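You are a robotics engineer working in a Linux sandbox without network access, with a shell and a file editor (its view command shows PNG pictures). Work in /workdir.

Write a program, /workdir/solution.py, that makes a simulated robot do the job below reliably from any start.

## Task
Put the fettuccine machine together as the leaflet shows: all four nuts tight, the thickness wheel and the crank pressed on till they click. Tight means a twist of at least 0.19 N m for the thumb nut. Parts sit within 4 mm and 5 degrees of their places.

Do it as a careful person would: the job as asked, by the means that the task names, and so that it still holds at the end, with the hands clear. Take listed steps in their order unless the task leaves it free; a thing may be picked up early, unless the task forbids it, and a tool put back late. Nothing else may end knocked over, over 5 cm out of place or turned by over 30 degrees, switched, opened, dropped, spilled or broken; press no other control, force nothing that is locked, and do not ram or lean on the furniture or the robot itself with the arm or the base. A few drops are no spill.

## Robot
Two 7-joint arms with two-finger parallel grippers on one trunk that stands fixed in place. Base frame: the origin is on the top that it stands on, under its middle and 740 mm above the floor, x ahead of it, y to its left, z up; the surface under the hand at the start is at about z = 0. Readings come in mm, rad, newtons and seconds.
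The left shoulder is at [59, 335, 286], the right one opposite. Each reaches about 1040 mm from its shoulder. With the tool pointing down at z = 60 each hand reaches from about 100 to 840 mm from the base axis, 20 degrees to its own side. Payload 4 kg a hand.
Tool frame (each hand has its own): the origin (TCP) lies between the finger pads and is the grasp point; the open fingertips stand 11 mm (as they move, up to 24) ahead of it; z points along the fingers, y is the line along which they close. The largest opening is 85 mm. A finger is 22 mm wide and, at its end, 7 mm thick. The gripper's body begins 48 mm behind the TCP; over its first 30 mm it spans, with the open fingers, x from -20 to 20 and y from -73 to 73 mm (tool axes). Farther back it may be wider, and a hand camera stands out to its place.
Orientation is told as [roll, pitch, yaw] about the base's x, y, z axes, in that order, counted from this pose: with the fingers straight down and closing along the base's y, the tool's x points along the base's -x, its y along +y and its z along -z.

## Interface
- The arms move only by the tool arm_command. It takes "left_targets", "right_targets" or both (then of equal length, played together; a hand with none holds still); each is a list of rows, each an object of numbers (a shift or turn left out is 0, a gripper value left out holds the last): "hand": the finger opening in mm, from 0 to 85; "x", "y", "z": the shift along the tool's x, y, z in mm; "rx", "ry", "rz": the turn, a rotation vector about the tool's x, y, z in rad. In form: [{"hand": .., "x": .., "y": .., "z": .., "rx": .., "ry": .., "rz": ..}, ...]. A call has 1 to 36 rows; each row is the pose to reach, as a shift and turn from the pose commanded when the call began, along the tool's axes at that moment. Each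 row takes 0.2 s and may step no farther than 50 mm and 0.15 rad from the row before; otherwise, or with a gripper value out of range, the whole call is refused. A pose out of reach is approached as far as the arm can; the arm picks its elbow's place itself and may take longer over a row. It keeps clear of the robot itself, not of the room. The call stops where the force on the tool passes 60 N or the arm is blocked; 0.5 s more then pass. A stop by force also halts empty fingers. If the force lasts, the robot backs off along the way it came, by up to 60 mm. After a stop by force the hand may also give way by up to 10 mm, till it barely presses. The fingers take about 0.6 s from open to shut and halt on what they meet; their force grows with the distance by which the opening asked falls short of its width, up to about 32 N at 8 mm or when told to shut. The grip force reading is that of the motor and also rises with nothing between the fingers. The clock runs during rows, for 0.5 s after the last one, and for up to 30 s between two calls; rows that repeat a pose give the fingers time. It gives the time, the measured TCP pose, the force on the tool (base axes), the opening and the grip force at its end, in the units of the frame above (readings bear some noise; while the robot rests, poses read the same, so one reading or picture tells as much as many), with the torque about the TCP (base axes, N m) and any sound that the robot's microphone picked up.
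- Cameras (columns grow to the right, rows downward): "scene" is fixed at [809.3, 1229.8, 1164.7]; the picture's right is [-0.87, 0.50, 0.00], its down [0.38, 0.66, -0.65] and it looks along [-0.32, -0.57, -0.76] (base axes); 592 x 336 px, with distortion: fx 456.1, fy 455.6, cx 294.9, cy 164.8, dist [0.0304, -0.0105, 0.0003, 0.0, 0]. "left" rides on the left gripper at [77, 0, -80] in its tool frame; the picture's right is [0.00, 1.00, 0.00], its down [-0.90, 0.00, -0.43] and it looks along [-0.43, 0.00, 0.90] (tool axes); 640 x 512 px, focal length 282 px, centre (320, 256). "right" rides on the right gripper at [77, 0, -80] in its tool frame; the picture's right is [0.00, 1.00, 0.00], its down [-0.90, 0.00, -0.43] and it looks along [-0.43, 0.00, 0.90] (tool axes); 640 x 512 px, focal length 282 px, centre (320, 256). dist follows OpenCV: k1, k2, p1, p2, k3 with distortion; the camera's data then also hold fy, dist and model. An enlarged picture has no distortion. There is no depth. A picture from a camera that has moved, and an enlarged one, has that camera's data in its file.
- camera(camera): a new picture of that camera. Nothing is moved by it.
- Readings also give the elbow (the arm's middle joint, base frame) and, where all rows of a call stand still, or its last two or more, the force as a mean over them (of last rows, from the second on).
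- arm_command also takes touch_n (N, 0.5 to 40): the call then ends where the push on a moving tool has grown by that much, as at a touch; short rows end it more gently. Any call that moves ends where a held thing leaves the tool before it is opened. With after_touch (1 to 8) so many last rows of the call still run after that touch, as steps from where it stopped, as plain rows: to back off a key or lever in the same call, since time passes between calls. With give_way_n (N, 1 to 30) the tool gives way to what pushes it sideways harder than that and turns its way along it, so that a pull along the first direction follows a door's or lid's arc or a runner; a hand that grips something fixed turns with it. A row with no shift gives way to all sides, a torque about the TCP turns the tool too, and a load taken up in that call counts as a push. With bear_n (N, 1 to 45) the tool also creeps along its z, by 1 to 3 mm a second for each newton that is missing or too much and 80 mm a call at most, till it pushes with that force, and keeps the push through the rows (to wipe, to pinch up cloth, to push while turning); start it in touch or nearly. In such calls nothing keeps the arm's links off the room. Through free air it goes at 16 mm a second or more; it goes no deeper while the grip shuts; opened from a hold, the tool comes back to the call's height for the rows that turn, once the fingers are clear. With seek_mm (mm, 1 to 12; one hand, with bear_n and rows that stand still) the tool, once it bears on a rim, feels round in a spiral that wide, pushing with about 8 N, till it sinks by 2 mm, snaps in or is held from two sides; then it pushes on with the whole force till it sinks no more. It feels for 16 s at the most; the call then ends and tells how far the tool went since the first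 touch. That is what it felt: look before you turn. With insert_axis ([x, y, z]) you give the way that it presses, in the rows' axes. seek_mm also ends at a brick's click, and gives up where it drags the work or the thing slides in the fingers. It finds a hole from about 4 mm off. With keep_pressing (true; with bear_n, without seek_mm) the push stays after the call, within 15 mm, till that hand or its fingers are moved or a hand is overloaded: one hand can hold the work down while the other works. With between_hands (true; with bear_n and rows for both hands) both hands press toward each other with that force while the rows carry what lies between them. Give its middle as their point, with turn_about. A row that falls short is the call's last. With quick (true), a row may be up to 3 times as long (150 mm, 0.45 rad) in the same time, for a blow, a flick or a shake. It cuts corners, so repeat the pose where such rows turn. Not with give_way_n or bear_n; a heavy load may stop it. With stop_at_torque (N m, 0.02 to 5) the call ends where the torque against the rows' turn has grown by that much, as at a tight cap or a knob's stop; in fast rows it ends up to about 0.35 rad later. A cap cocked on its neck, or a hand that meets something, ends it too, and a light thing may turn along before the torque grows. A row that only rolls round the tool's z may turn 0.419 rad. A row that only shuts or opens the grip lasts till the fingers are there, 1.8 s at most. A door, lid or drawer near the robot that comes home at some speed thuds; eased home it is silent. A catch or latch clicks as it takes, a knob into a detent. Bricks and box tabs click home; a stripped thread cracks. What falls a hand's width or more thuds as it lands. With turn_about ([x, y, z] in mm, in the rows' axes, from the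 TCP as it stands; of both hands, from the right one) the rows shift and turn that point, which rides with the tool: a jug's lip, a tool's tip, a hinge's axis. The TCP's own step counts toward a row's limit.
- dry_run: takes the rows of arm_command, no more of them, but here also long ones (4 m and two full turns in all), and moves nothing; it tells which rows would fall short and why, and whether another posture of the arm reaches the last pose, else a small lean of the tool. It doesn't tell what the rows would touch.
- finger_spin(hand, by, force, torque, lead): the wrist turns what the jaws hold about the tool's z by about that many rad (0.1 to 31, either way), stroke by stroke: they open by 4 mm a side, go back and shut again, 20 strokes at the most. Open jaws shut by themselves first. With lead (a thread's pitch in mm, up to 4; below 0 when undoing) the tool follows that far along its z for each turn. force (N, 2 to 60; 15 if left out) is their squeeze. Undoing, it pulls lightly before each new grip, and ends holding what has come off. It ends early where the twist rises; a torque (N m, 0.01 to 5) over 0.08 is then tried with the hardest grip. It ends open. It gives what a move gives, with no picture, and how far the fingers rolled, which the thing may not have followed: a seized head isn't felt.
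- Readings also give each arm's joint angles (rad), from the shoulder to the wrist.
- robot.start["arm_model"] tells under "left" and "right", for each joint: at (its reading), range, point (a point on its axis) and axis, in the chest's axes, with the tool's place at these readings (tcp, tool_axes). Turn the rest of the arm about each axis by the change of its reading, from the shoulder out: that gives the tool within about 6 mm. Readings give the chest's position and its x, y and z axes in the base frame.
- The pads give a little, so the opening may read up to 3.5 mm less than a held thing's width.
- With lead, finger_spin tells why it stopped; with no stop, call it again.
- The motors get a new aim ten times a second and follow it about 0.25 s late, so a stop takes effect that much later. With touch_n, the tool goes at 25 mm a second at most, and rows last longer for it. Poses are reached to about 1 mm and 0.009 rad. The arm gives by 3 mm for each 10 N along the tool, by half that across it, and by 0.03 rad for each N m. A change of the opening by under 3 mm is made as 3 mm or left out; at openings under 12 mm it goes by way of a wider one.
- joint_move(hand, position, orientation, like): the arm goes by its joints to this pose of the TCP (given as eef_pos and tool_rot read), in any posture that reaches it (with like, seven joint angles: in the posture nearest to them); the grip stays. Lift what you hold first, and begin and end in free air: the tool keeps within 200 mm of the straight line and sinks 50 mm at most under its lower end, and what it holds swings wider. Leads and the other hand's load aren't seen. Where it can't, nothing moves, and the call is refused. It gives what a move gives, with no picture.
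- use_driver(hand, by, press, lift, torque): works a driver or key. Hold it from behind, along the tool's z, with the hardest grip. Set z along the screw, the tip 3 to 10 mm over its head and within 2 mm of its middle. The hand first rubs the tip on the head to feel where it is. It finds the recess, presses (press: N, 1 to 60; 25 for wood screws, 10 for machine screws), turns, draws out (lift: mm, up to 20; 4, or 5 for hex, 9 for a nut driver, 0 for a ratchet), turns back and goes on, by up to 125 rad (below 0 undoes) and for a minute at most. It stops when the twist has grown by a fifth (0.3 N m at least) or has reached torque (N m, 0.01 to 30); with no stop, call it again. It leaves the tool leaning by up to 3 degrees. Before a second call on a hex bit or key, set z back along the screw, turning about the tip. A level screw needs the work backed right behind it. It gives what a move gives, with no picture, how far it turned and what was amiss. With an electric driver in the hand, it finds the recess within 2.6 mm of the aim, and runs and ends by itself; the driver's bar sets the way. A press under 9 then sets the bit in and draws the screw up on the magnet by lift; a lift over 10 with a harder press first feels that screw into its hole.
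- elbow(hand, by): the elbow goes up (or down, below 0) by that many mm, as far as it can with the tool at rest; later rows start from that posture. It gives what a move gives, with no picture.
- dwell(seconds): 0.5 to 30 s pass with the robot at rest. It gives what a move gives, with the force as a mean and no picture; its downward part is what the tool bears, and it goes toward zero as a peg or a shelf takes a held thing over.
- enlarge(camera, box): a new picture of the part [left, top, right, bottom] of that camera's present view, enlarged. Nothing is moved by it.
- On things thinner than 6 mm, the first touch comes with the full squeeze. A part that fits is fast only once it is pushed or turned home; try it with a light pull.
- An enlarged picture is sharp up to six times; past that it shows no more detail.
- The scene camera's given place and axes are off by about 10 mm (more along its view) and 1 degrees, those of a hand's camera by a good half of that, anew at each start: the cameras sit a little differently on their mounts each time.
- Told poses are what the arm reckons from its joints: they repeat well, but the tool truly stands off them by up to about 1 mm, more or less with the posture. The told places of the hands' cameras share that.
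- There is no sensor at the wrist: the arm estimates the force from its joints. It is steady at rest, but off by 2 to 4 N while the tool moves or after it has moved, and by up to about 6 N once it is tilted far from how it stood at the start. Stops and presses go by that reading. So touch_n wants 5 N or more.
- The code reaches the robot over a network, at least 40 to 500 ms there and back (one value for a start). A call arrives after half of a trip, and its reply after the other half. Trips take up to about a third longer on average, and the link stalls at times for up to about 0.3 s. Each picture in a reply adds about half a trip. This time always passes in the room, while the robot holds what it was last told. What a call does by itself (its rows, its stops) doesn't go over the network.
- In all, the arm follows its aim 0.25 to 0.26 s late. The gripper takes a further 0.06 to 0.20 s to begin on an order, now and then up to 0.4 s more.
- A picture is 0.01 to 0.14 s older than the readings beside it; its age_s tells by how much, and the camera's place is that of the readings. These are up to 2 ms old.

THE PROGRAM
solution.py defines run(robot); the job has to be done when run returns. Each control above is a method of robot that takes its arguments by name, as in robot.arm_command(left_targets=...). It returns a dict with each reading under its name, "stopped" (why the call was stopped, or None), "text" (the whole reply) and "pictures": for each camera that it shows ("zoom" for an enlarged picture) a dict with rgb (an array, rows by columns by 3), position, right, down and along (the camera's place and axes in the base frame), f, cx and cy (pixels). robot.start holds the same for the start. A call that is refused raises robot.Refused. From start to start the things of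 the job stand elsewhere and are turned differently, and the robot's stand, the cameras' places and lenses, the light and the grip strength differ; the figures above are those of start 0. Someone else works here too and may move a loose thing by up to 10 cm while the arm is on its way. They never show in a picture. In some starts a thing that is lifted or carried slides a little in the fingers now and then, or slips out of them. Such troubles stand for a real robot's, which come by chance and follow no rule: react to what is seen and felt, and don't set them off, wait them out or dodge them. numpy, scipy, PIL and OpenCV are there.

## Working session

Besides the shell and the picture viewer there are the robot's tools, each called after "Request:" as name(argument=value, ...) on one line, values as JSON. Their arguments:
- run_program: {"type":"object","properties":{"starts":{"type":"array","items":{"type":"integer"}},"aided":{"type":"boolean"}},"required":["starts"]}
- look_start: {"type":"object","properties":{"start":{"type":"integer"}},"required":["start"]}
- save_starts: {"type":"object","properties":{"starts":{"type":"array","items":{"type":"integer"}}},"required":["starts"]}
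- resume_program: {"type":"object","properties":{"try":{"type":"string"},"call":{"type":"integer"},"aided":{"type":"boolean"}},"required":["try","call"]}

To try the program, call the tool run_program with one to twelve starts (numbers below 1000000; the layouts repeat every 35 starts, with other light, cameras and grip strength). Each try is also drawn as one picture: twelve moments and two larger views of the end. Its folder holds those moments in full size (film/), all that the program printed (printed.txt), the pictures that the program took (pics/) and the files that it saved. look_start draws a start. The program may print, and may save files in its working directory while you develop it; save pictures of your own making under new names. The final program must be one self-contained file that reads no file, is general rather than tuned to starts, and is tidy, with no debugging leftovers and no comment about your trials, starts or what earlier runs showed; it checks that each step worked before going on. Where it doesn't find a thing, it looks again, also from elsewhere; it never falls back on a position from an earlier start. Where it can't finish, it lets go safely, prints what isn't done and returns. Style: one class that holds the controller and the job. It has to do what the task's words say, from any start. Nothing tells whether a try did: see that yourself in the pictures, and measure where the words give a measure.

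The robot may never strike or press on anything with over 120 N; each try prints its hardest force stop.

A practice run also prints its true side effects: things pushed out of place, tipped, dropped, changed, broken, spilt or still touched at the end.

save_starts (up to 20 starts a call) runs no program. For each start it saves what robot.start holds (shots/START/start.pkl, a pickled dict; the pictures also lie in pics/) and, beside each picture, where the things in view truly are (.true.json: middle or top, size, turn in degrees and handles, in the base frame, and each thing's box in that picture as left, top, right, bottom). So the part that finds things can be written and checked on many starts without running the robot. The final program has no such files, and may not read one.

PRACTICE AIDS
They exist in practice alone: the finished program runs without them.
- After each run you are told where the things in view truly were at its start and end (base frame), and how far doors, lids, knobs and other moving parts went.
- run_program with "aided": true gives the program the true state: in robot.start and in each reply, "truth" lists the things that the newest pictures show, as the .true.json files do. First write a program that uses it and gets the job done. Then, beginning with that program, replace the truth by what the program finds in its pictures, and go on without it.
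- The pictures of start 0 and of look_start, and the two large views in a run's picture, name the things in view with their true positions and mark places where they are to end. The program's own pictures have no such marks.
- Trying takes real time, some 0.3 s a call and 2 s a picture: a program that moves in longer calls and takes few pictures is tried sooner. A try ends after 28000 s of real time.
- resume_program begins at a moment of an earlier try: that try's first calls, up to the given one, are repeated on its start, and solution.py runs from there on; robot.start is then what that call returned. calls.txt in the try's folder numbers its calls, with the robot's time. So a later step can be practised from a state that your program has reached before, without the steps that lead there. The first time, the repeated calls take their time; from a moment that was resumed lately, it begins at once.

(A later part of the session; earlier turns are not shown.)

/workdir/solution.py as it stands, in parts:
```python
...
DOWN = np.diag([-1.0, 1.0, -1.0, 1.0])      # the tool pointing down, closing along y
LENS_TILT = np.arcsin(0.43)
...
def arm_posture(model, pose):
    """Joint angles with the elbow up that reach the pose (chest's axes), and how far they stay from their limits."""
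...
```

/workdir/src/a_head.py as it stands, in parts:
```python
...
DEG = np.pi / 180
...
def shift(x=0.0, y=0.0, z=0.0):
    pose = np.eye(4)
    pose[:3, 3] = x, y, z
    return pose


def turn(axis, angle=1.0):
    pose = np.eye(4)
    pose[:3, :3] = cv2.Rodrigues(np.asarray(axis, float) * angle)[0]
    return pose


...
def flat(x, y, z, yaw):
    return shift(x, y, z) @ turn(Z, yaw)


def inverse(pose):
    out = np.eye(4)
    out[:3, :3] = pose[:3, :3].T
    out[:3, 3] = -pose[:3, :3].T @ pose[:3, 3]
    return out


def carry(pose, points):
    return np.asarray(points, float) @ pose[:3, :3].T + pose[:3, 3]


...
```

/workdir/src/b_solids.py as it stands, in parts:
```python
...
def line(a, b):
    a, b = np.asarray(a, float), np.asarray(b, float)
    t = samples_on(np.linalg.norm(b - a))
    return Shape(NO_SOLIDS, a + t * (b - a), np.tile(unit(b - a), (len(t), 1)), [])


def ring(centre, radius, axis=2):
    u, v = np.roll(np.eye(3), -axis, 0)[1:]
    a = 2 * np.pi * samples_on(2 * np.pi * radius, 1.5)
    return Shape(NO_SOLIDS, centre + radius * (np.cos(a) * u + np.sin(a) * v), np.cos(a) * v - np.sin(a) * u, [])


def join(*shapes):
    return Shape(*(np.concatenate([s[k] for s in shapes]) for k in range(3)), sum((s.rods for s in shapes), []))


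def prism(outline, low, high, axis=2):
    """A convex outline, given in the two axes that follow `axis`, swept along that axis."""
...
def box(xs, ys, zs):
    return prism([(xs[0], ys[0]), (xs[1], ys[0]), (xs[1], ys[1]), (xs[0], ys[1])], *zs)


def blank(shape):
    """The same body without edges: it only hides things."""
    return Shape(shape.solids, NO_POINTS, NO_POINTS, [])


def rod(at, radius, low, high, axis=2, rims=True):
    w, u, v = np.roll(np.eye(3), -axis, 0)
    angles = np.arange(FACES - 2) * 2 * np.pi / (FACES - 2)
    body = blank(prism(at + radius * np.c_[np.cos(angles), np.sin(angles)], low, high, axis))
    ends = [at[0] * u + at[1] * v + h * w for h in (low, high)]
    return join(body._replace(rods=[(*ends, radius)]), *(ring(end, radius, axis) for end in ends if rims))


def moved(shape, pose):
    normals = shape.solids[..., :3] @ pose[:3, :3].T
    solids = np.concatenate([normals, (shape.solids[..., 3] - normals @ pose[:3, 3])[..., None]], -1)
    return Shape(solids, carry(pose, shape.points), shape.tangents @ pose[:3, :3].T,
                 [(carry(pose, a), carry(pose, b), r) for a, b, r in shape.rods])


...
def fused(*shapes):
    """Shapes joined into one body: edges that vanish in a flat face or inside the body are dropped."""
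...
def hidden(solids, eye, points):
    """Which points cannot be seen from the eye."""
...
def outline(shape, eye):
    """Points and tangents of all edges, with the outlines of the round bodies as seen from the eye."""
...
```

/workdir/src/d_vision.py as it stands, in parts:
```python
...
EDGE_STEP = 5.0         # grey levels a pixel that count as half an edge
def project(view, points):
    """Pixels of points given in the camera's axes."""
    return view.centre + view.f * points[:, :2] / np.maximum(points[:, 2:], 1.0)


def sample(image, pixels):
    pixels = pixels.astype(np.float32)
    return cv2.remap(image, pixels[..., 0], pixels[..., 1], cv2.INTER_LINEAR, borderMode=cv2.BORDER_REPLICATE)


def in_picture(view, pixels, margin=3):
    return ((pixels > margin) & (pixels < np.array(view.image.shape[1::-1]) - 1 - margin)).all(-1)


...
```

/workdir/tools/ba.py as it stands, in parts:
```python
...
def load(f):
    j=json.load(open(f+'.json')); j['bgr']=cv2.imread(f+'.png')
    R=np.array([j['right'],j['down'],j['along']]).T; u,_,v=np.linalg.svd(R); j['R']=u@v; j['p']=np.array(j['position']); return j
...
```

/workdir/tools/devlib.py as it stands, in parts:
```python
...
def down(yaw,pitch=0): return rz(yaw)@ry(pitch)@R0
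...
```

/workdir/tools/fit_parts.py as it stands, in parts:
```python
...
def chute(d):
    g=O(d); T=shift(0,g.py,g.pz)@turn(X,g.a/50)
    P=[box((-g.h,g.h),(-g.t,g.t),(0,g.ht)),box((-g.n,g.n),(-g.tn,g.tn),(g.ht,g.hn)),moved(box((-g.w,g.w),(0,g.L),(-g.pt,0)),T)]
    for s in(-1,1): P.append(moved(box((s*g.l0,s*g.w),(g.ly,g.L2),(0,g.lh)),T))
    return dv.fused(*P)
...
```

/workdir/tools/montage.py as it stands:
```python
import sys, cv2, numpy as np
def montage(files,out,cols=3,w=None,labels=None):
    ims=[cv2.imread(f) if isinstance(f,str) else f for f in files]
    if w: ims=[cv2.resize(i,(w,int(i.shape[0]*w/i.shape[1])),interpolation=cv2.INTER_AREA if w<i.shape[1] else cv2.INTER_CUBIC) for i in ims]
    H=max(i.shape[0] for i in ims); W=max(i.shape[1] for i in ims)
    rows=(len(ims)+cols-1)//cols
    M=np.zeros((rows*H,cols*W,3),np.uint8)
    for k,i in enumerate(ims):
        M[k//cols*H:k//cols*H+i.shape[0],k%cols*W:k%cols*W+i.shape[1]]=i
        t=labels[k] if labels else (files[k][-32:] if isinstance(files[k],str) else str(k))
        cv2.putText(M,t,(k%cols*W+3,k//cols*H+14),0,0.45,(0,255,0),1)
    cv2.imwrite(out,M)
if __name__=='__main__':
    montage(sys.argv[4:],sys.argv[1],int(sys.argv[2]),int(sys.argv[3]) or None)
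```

View /workdir/tmp/m1.png

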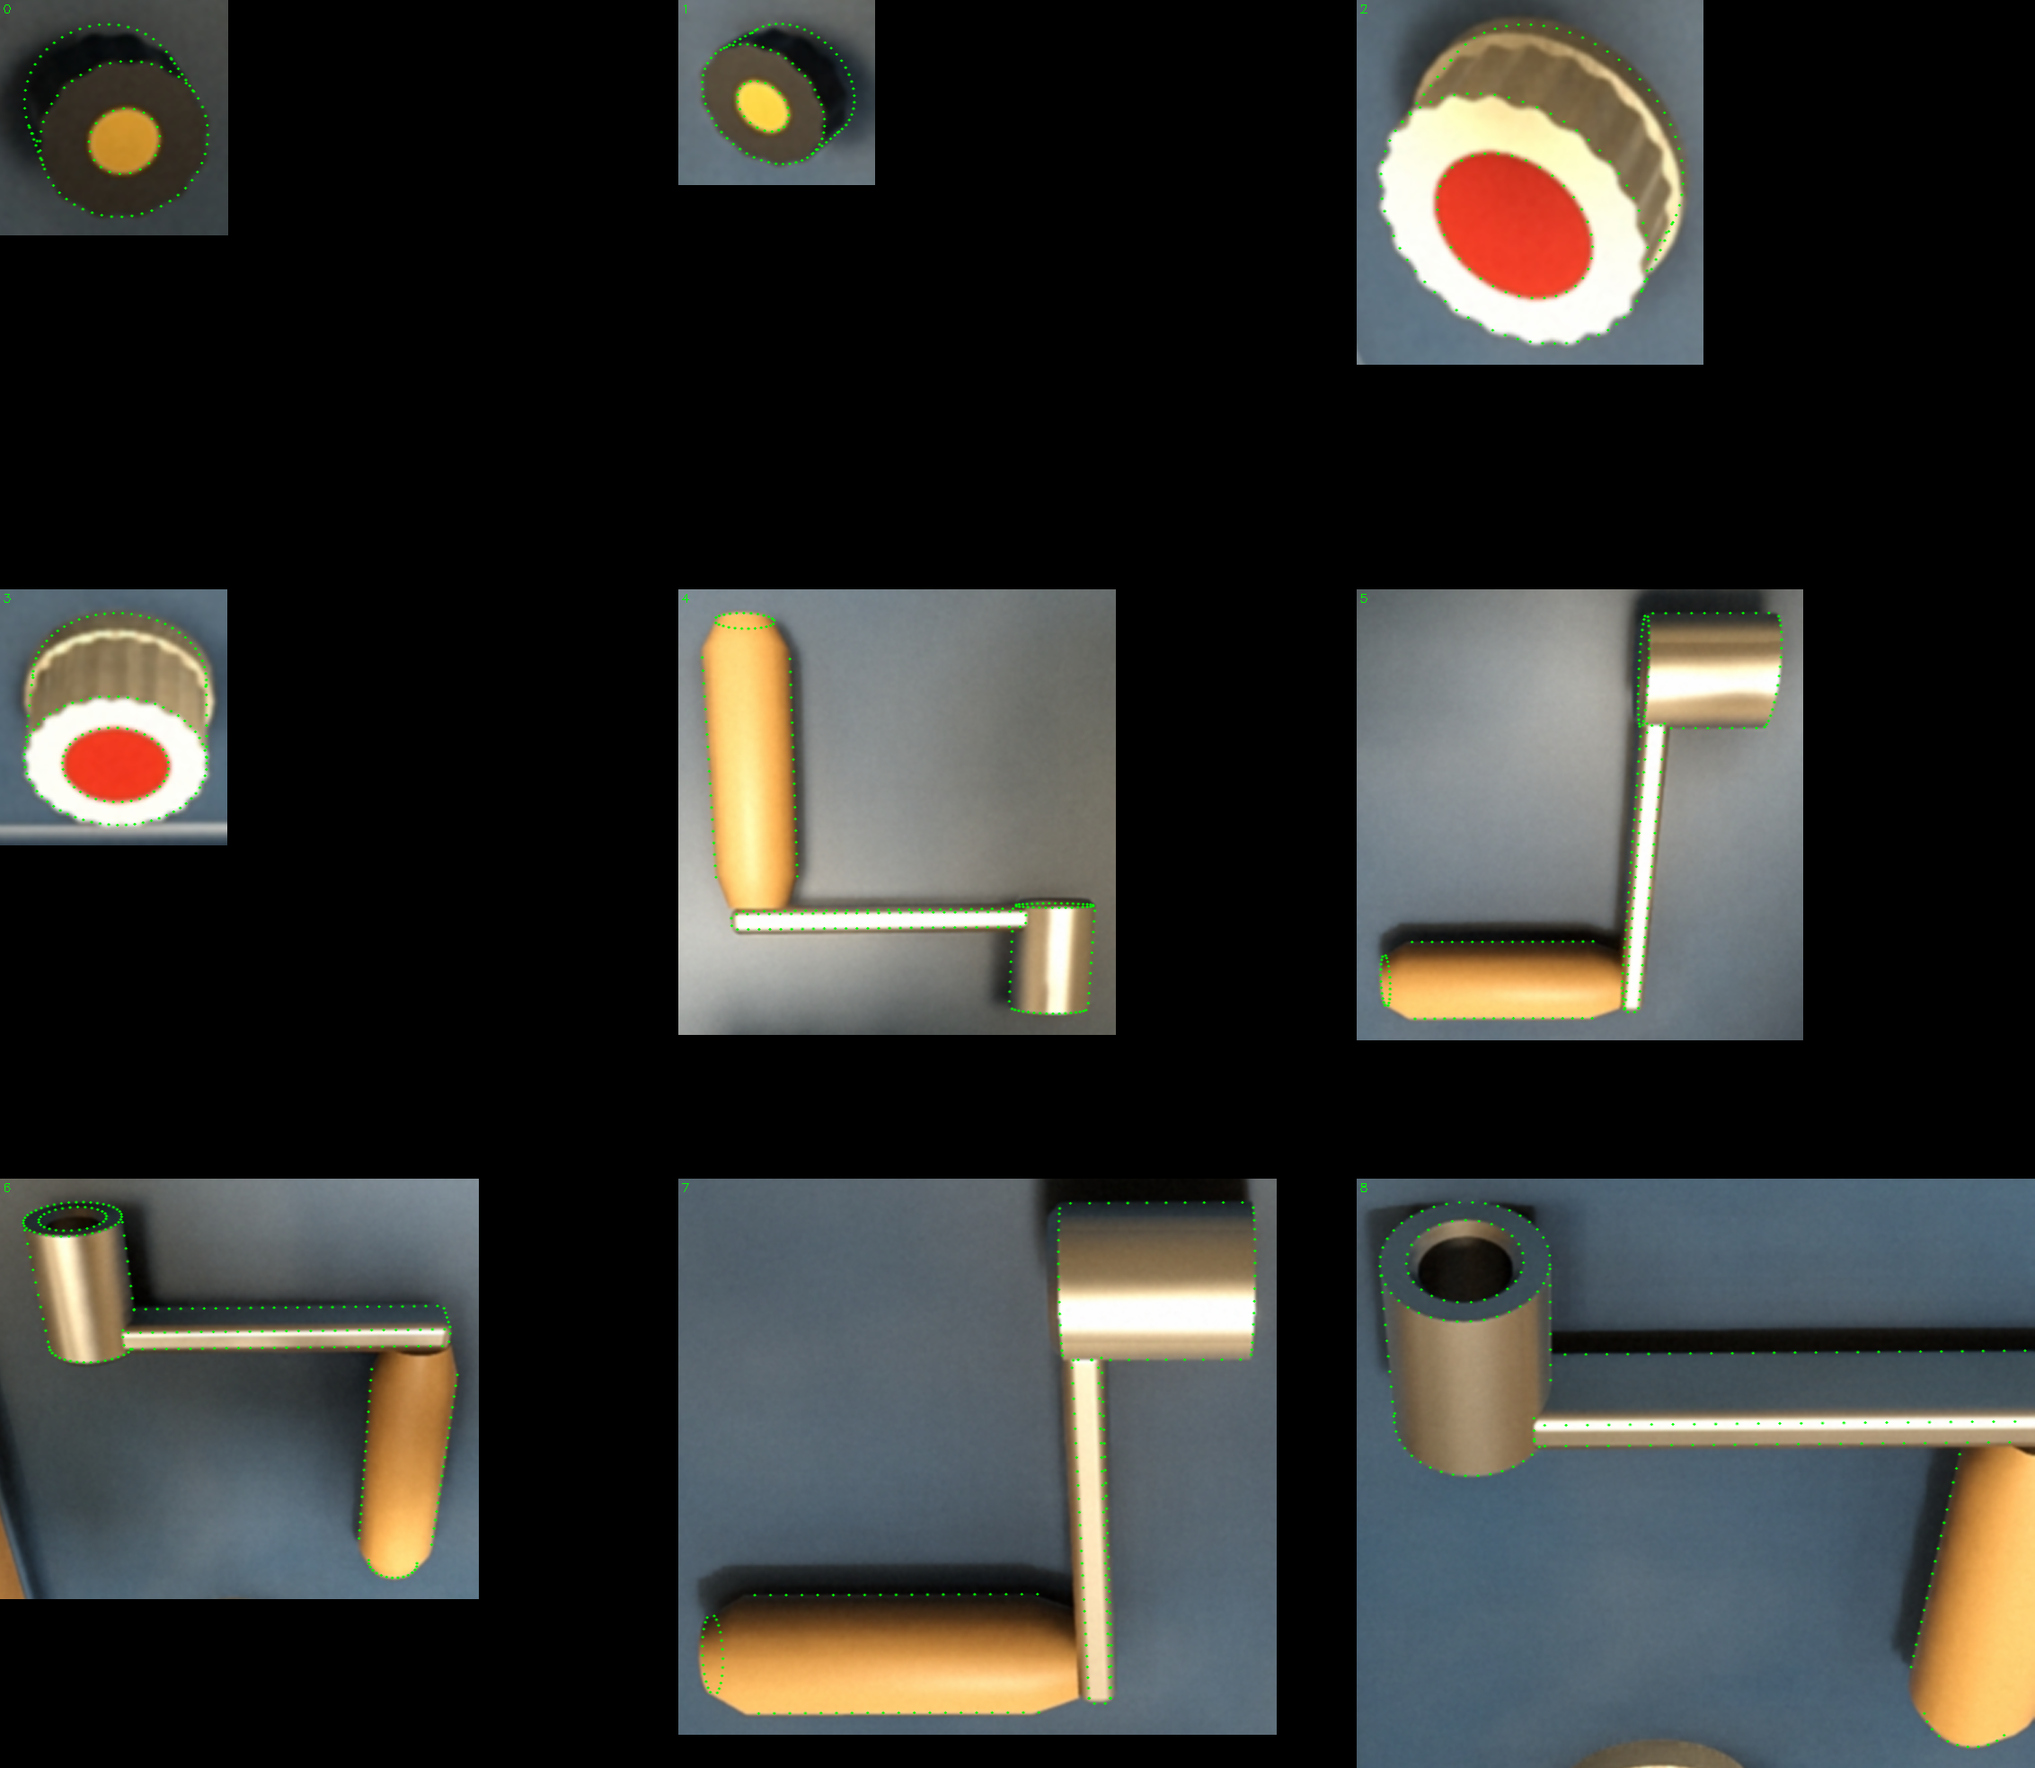

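```bash
cd /workdir
cat > src/c_models.py <<'E'


# ---------------------------------------------------------------- the machine and its parts

# The frame's axes: origin on the table midway between the cheeks, x toward the crank, y toward the chute.
PLATE_TOP, CHEEK_TOP, STUD_TOP, PIN_TOP, SLOT_FLOOR, BAR_TOP = 12.0, 125.0, 150.0, 136.0, 96.7, 139.0
CHEEK_X, STUD_Y, PIN_X, COMB_Y, GUIDE_Y, AXLE_END = 87.0, 80.0, -122.0, -62.0, 63.0, 117.0
ROLLER_Y = (41.0, 15.0, -15.0, -41.0)
AXLE_Z = SLOT_FLOOR + 5
CHUTE_PLATE = shift(0, -1.8, 33.4) @ turn(X, 41.7 * DEG)        # the chute's sloping face in the chute's axes


def frame_shape():
    parts = [prism([(-95, 0), (95, 0), (95, 10.5), (93.5, PLATE_TOP), (-93.5, PLATE_TOP), (-95, 10.5)], -139, 97.5, 0),
             box((-138, -96), (-29.5, 29.5), (PLATE_TOP, CHEEK_TOP)), rod((PIN_X, 0), 3, CHEEK_TOP, PIN_TOP)]
    slots = [(COMB_Y, 2.45)] + [(y, 5.45) for y in reversed(ROLLER_Y)]
    ends = [(-92, 0)] + [(y + side * half, 1.9) for y, half in slots for side in (-1, 1)] + [(92, 0)]
    for side in (-1, 1):
        parts += [box((side * 78, side * 96), (-92, 92), (PLATE_TOP, SLOT_FLOOR)),
                  box((side * 67, side * 78), (GUIDE_Y - 2.5, GUIDE_Y + 2.5), (91.5, 96))]
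        for (a, bevel_a), (b, bevel_b) in zip(ends[::2], ends[1::2]):
            tooth = [(a, SLOT_FLOOR), (b, SLOT_FLOOR), (b, CHEEK_TOP - 2.1), (b - bevel_b, CHEEK_TOP),
                     (a + bevel_a, CHEEK_TOP), (a, CHEEK_TOP - 2.1)]
            parts.append(prism(tooth, side * 78, side * 96, 0))
        for end in (-1, 1):
            jaw = [(GUIDE_Y + end * y, z) for y, z in ((2.5, 91.5), (7.8, 91.5), (7.8, 124), (3.8, 124), (2.5, 122.3))]
            parts += [rod((side * CHEEK_X, end * STUD_Y), 2.9, CHEEK_TOP, STUD_TOP - 1),
                      prism(jaw, side * 67, side * 78, 0)]
    return fused(*parts)


def dish_shape():
    parts = [blank(box((-65, 65), (-70, 70), (0, 3)))]
    for side in (-1, 1):
        parts += [blank(box((side * 62.3, side * 64.9), (-68, 68), (0, 17.4))),
                  blank(box((-63, 63), (side * 67.3, side * 69.9), (0, 17.4)))]
        for inset, z in ((0, 17.4), (2.7, 17.4), (0.1, 0.3)):
            parts += [line((side * (65 - inset), -63, z), (side * (65 - inset), 63, z)),
                      line((-58, side * (70 - inset), z), (58, side * (70 - inset), z))]
    return join(*parts)


def roller_shape(grooved, axle_end=94.0):
    barrel = [rod((0, 0), 12.5, -76, 76, 0)]
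    if grooved:
        barrel = [rod((0, 0), 10.25, -75, 75, 0, rims=False)]
        barrel += [rod((0, 0), 12.45, x - 3.2 - 2.2 * (x < -70), x + 3.2 + 2.2 * (x > 70), 0)
                   for x in 11.77 * np.arange(-6, 7)]
    return fused(rod((0, 0), 4.95, -93.5, axle_end - 0.5, 0), *barrel)


def comb_shape():
    teeth = [box((x - 2.95, x + 2.95), (-1.85, 1.85), (0, 11.1)) for x in 11.79 * np.arange(-5.5, 6)]
    ribs = [box((side * 74, side * 76), (-3.75, 3.75), (2, 23.8)) for side in (-1, 1)]
    return fused(box((-93.8, 93.8), (-1.85, 1.85), (11.1, 25.8)), *teeth, *ribs)


def bar_shape():
    return join(box((-10.95, 10.95), (-92, 92), (0, 13.8)), *(ring((0, y, 13.8), 3.7) for y in (-STUD_Y, STUD_Y)))


def knob_shape(radius, height, spot, skirt):
    return join(fused(rod((0, 0), radius, 4, height), rod((0, 0), skirt, 0, 4)), ring((0, 0, height + 0.4), spot))


def chute_shape():
    sloping = [box((-66, 66), (0, 76.1), (-2.5, 0))]
    sloping += [box((side * 63.2, side * 66), (13.3, 76.1), (0, 7.25)) for side in (-1, 1)]
    return fused(box((-74.8, 74.8), (-1.9, 1.9), (0, 25.8)), box((-66, 66), (-1.9, 1.9), (25.8, 33.5)),
                 moved(join(*sloping), CHUTE_PLATE))


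def crank_shape():
    """The origin is the mouth of the socket; the arm hangs down."""
    return join(rod((0, 0), 9.5, 0, 24.1, 0), ring((0, 0, 0), 6.5, 0), box((19.5, 23.3), (-5.8, 5.8), (-75.8, -8)),
                rod((0, -70), 9.5, 31, 78, 0, rims=False), rod((0, -70), 6.4, 78, 84, 0))
E
cat > src/d2_search.py <<'E'


CELL, BINS = 2.0, 8     # mm a cell of the table map; edge directions told apart


def edge_maps(view, corner, size, height):
    """For each direction, how clearly the picture shows such an edge in each cell of a level plane."""
    fine = 2
    columns, rows = np.meshgrid(*((np.arange(n * fine) + 0.5) * CELL / fine - CELL / 2 for n in size))
    points = carry(inverse(view.camera), np.c_[corner[0] + columns.ravel(), corner[1] + rows.ravel(),
                                               np.full(columns.size, height)])
    pixels = project(view, points).reshape(*columns.shape, 2)
    plan = sample(view.image, pixels)
    dx, dy = cv2.Sobel(plan, -1, 1, 0, scale=0.125), cv2.Sobel(plan, -1, 0, 1, scale=0.125)
    xx, yy, xy = ((a * b).mean(2) for a, b in ((dx, dx), (dy, dy), (dx, dy)))
    energy = xx + yy + 1e-6
    strength = in_picture(view, pixels) * energy / (energy + EDGE_STEP ** 2 + cv2.blur(energy, (9, 9)))
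    maps = []
    for angle in np.arange(BINS) * np.pi / BINS:
        c, s = np.cos(angle), np.sin(angle)
        clear = cv2.dilate((strength * ((c * c * xx + 2 * c * s * xy + s * s * yy) / energy) ** 6).astype(np.float32),
                           np.ones((3, 3)))
        maps.append(cv2.resize(clear - 0.7 * cv2.blur(clear, (21, 21)), size, interpolation=cv2.INTER_AREA))
    return np.stack(maps, -1)


def search(view, shape, rest, period, middle, radius, count):
    """The poses (`rest`, shifted and turned on the table) near `middle` where the shape's upper edges show best."""
    lying = moved(shape, rest)
    sky = np.array([1.0, 2.0, 3000.0])
    points, tangents = outline(lying, sky)
    keep = ~hidden(lying.solids, sky, points) & (abs(tangents[:, 2]) < 0.75)
    keep &= hidden(lying.solids, sky, points - [0, 0, 1.5]) | ~hidden(lying.solids, points[0] * 0 + sky, points + Z)
    pick = np.flatnonzero(keep)
    pick = pick[np.linspace(0, len(pick) - 1, min(len(pick), 160)).astype(int)]
    points, directions = points[pick], np.arctan2(tangents[pick, 1], tangents[pick, 0]) + np.pi / 2
    extent = np.linalg.norm(points[:, :2], axis=1).max()
    pad, span = int(extent / CELL) + 2, 2 * int(radius / CELL) + 1
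    size = (span + 2 * pad,) * 2
    corner = np.asarray(middle[:2]) - CELL * (span // 2 + pad)
    level = np.median(points[:, 2])
    maps = edge_maps(view, corner, size, level)
    layers, nadir, eye = {}, (view.camera[:2, 3] - corner) / CELL, view.camera[2, 3]
    storeys = np.round((points[:, 2] - level) / 4).astype(int)
    for storey in set(storeys):
        scale = (eye - level - 4 * storey) / (eye - level)
        stretch = np.c_[scale * np.eye(2), (1 - scale) * nadir]
        layers[storey] = [cv2.warpAffine(maps[..., k], stretch, size) for k in range(BINS)]
    best, best_yaw = np.full((span, span), -np.inf, np.float32), np.zeros((span, span))
    for yaw in np.linspace(0, period, max(1, int(period * extent / (1.6 * CELL))), endpoint=False):
        cells = np.round(carry(turn(Z, yaw), points)[:, :2] / CELL).astype(int) + pad
        bins = np.round((directions + yaw) * BINS / np.pi).astype(int) % BINS
        total = np.zeros((span, span), np.float32)
        for (u, v), k, storey in zip(cells, bins, storeys):
            total += layers[storey][k][v:v + span, u:u + span]
        best_yaw[total > best] = yaw
        best = np.maximum(best, total)
    rows, columns = np.nonzero(best == cv2.dilate(best, np.ones((9, 9))))
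    order = np.argsort(-best[rows, columns])[:count]
    return [(best[v, u] / len(points), flat(*(corner + CELL * (np.array([u, v]) + pad)), 0, best_yaw[v, u]) @ rest)
            for v, u in zip(rows[order], columns[order])]
E
mv src/d2_search.py src/d_z_search.py; ls src; ls shots/0/pics; python3 tools/montage.py tmp/m1.png 5 400 shots/{1,2,3,4,5,7,10,13,17,21,25,28,30,32,34}/pics/000_left.png
```

```text
a_head.py
b_solids.py
c_models.py
d_vision.py
d_z_search.py
e_arm.py
000_left.json
000_left.png
000_left.true.json
000_right.json
000_right.png
000_right.true.json
000_scene.json
000_scene.png
000_scene.true.json
```

View /workdir/tmp/m1.png

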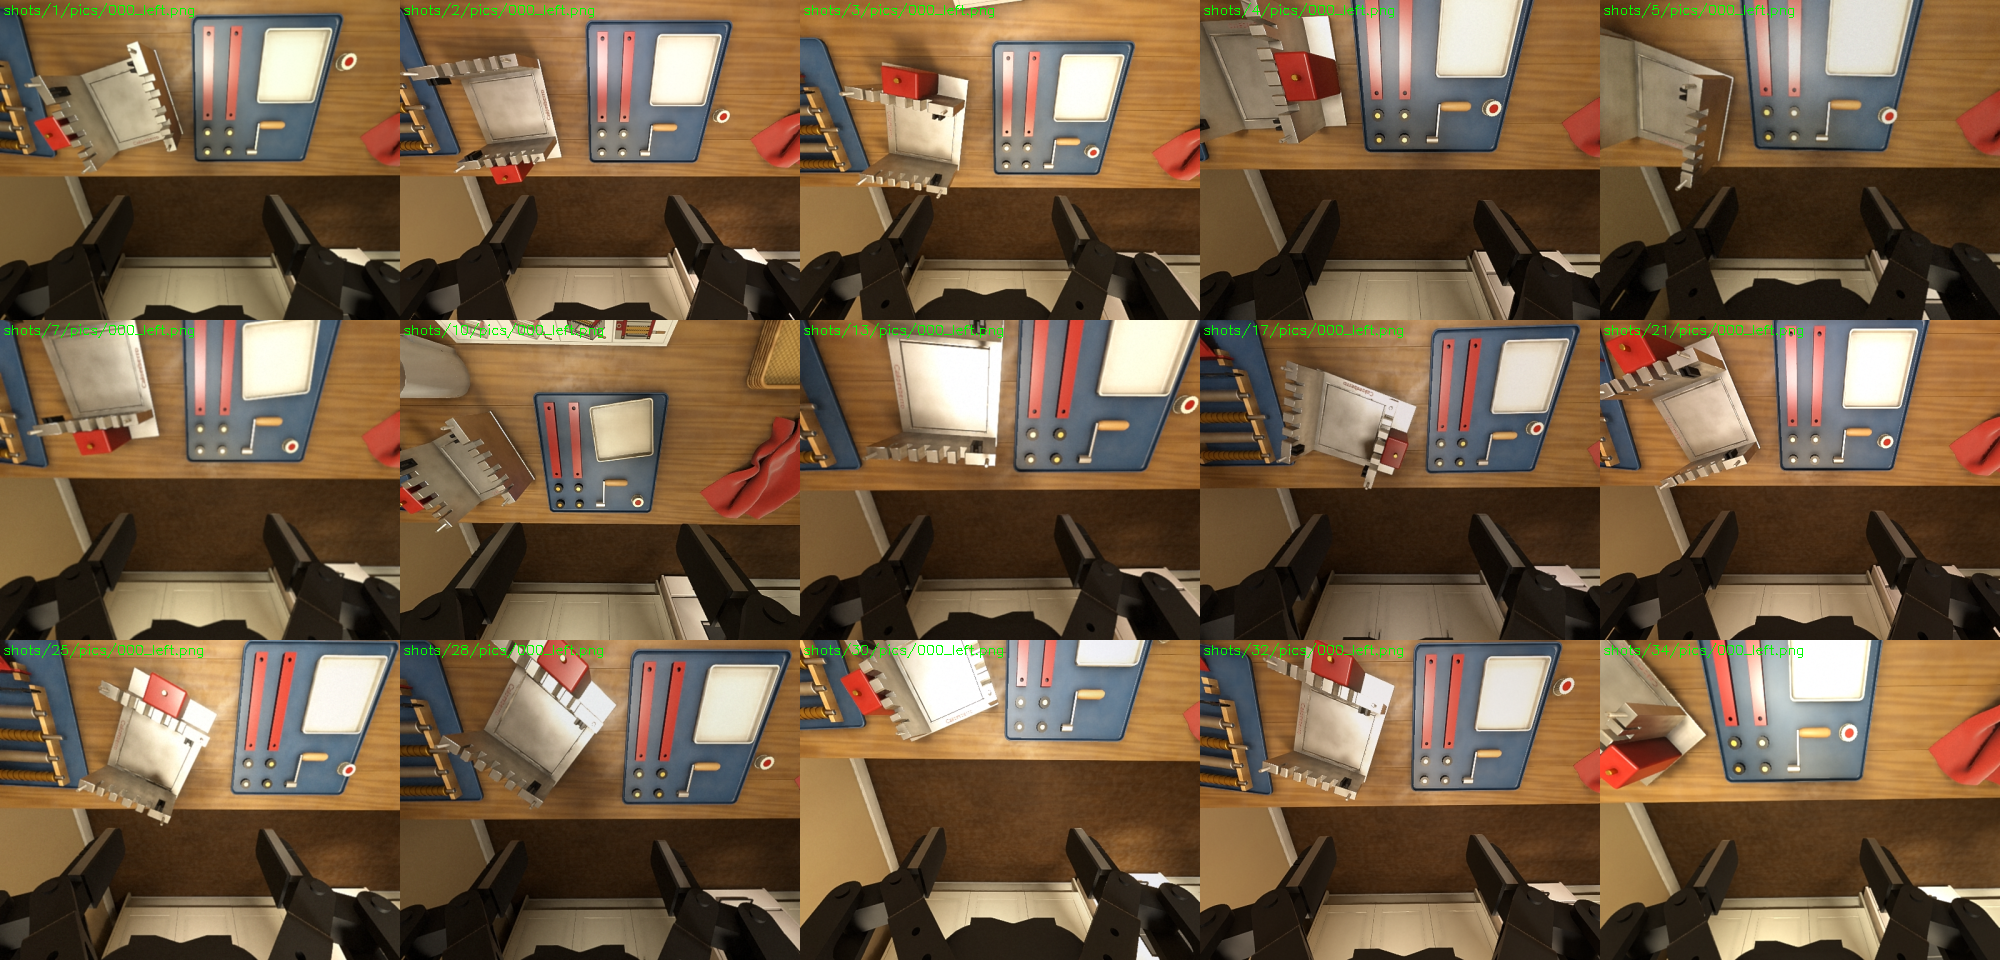

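```bash
cd /workdir; ls runs/012_start0/pics | head -8; cat runs/012_start0/pics/$(ls runs/012_start0/pics | grep zoom.json | head -1); head -12 runs/012_start0/calls.txt | cut -c1-200; python3 - <<'E'
import pickle
s=pickle.load(open('/workdir/shots/0/start.pkl','rb'))
print(s.keys()); print(s['arm_model']['left']); print(s['pictures']['left'].keys())
E
cat > tmp/body.py <<'E'
import json,time
def run(robot):
    M=robot.start['arm_model']; chest=shift(*robot.start['chest position'])
    def jm(h,T):
        q,sp=arm_posture(M[h],inverse(chest)@T)
        try: r=robot.joint_move(hand=h,position=T[:3,3].tolist(),orientation=Rotation.from_matrix((T@DOWN)[:3,:3]).as_euler('xyz').tolist(),like=q.tolist())
        except robot.Refused as e: print('refused',e,q,sp); return
        print('jm',r['time'],round(sp,2),r['stopped']); return r
    def snap(name,zoom=1,lift=18,h='left'):
        robot.dwell(seconds=0.5)
        w=320/zoom; hh=256/zoom; cy=max(256-281.6*np.tan(lift*DEG),hh)
        p=robot.enlarge(camera=h,box=[320-w,cy-hh,320+w,cy+hh])['pictures']['zoom']
        cv2.imwrite(name+'.png',p['rgb'][...,::-1]); json.dump({k:(v.tolist() if hasattr(v,'tolist') else v) for k,v in p.items() if k!='rgb'},open(name+'.json','w'))
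    def look(name,pt,yaw,tilt,dist,zoom,lift=18):
        T=flat(*pt,yaw*DEG)@turn(Y,-tilt*DEG)@shift(0,0,dist)@turn(Y,LENS_TILT-lift*DEG)@DOWN@shift(-77,0,80)
        if jm('left',T): snap(name,zoom,lift)
    json.dump(robot.start['truth'],open('truth.json','w'))
    jm('right',flat(330,-320,380,-90*DEG)@DOWN)
    f=[t for t in robot.start['truth'] if 'frame' in t['name']][0]['centre']
    look('s0',(330,300,100),180,0,380,1.3,12)
    for k,yaw in enumerate((100,180,260)): look('f%d'%k,(f[0],f[1],100),yaw,(10,-8,10)[k],300,1.4,14)
    look('s1',(300,0,20),140,0,400,1.3,12)
    look('s2',(330,650,20),230,0,400,1.3,12)
E
cat src/[a-e]_*.py tmp/body.py > solution.py
```

```text
000_left.json
000_left.png
000_right.json
000_right.png
000_scene.json
000_scene.png
039_zoom.json
039_zoom.png
{"position": [399.8, 30.5, 303.9], "right": [1.0, 0.0006, 0.0021], "down": [-0.0001, -0.9497, 0.3132], "along": [0.0022, -0.3132, -0.9497], "f": 478.6, "cx": 320.0, "cy": 411.5, "age_s": 0.114}1 3.0 s joint_move
2 6.5 s joint_move
3 7.3 s arm_command
4 8.4 s dwell
5 9.2 s arm_command
6 10.3 s dwell
7 11.1 s arm_command
8 12.2 s dwell
9 13.0 s arm_command
10 14.1 s dwell
11 14.9 s arm_command
12 16.0 s dwell
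dict_keys(['stopped', 'text', 'time', 'left_eef_pos', 'left_tool_rot', 'left_ft_force', 'left_wrist_torque', 'left_gripper_width', 'left_grasp_force', 'left_joint angles', 'left_elbow', 'right_eef_pos', 'right_tool_rot', 'right_ft_force', 'right_wrist_torque', 'right_gripper_width', 'right_grasp_force', 'right_joint angles', 'right_elbow', 'chest position', 'chest axes', 'pictures', 'arm_model'])
{'at': [-0.12252, 0.11065, 0.39008, 1.63258, -0.04381, 1.40639, -2.62759], 'range': [[-3.05433, 3.05433], [-2.19911, 2.19911], [-3.05433, 3.05433], [0.03491, 2.53073], [-3.05433, 3.05433], [-2.04204, 2.04204], [-3.05433, 3.05433]], 'point': [[60.0, 330.0, -128.3], [59.3, 335.3, 0.0], [81.6, 344.5, 209.1], [107.8, 341.8, 418.0], [289.6, 437.9, 383.6], [380.5, 489.5, 366.3], [380.8, 489.2, 198.9]], 'axis': [[0.0, 0.0, -1.0], [-0.1222, 0.9925, 0.0], [0.1096, 0.0135, 0.9939], [-0.4881, 0.8718, 0.042], [0.8574, 0.488, -0.1633], [-0.4948, 0.869, -0.0013], [0.001, -0.0009, -1.0]], 'slides': [False, False, False, False, False, False, False], 'tcp': [380.9, 489.0, 56.8], 'tool_axes': [[-1.0, -0.0036, -0.001], [-0.0036, 1.0, -0.0009], [0.001, -0.0009, -1.0]]}
dict_keys(['position', 'right', 'down', 'along', 'f', 'cx', 'cy', 'age_s', 'rgb'])
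```

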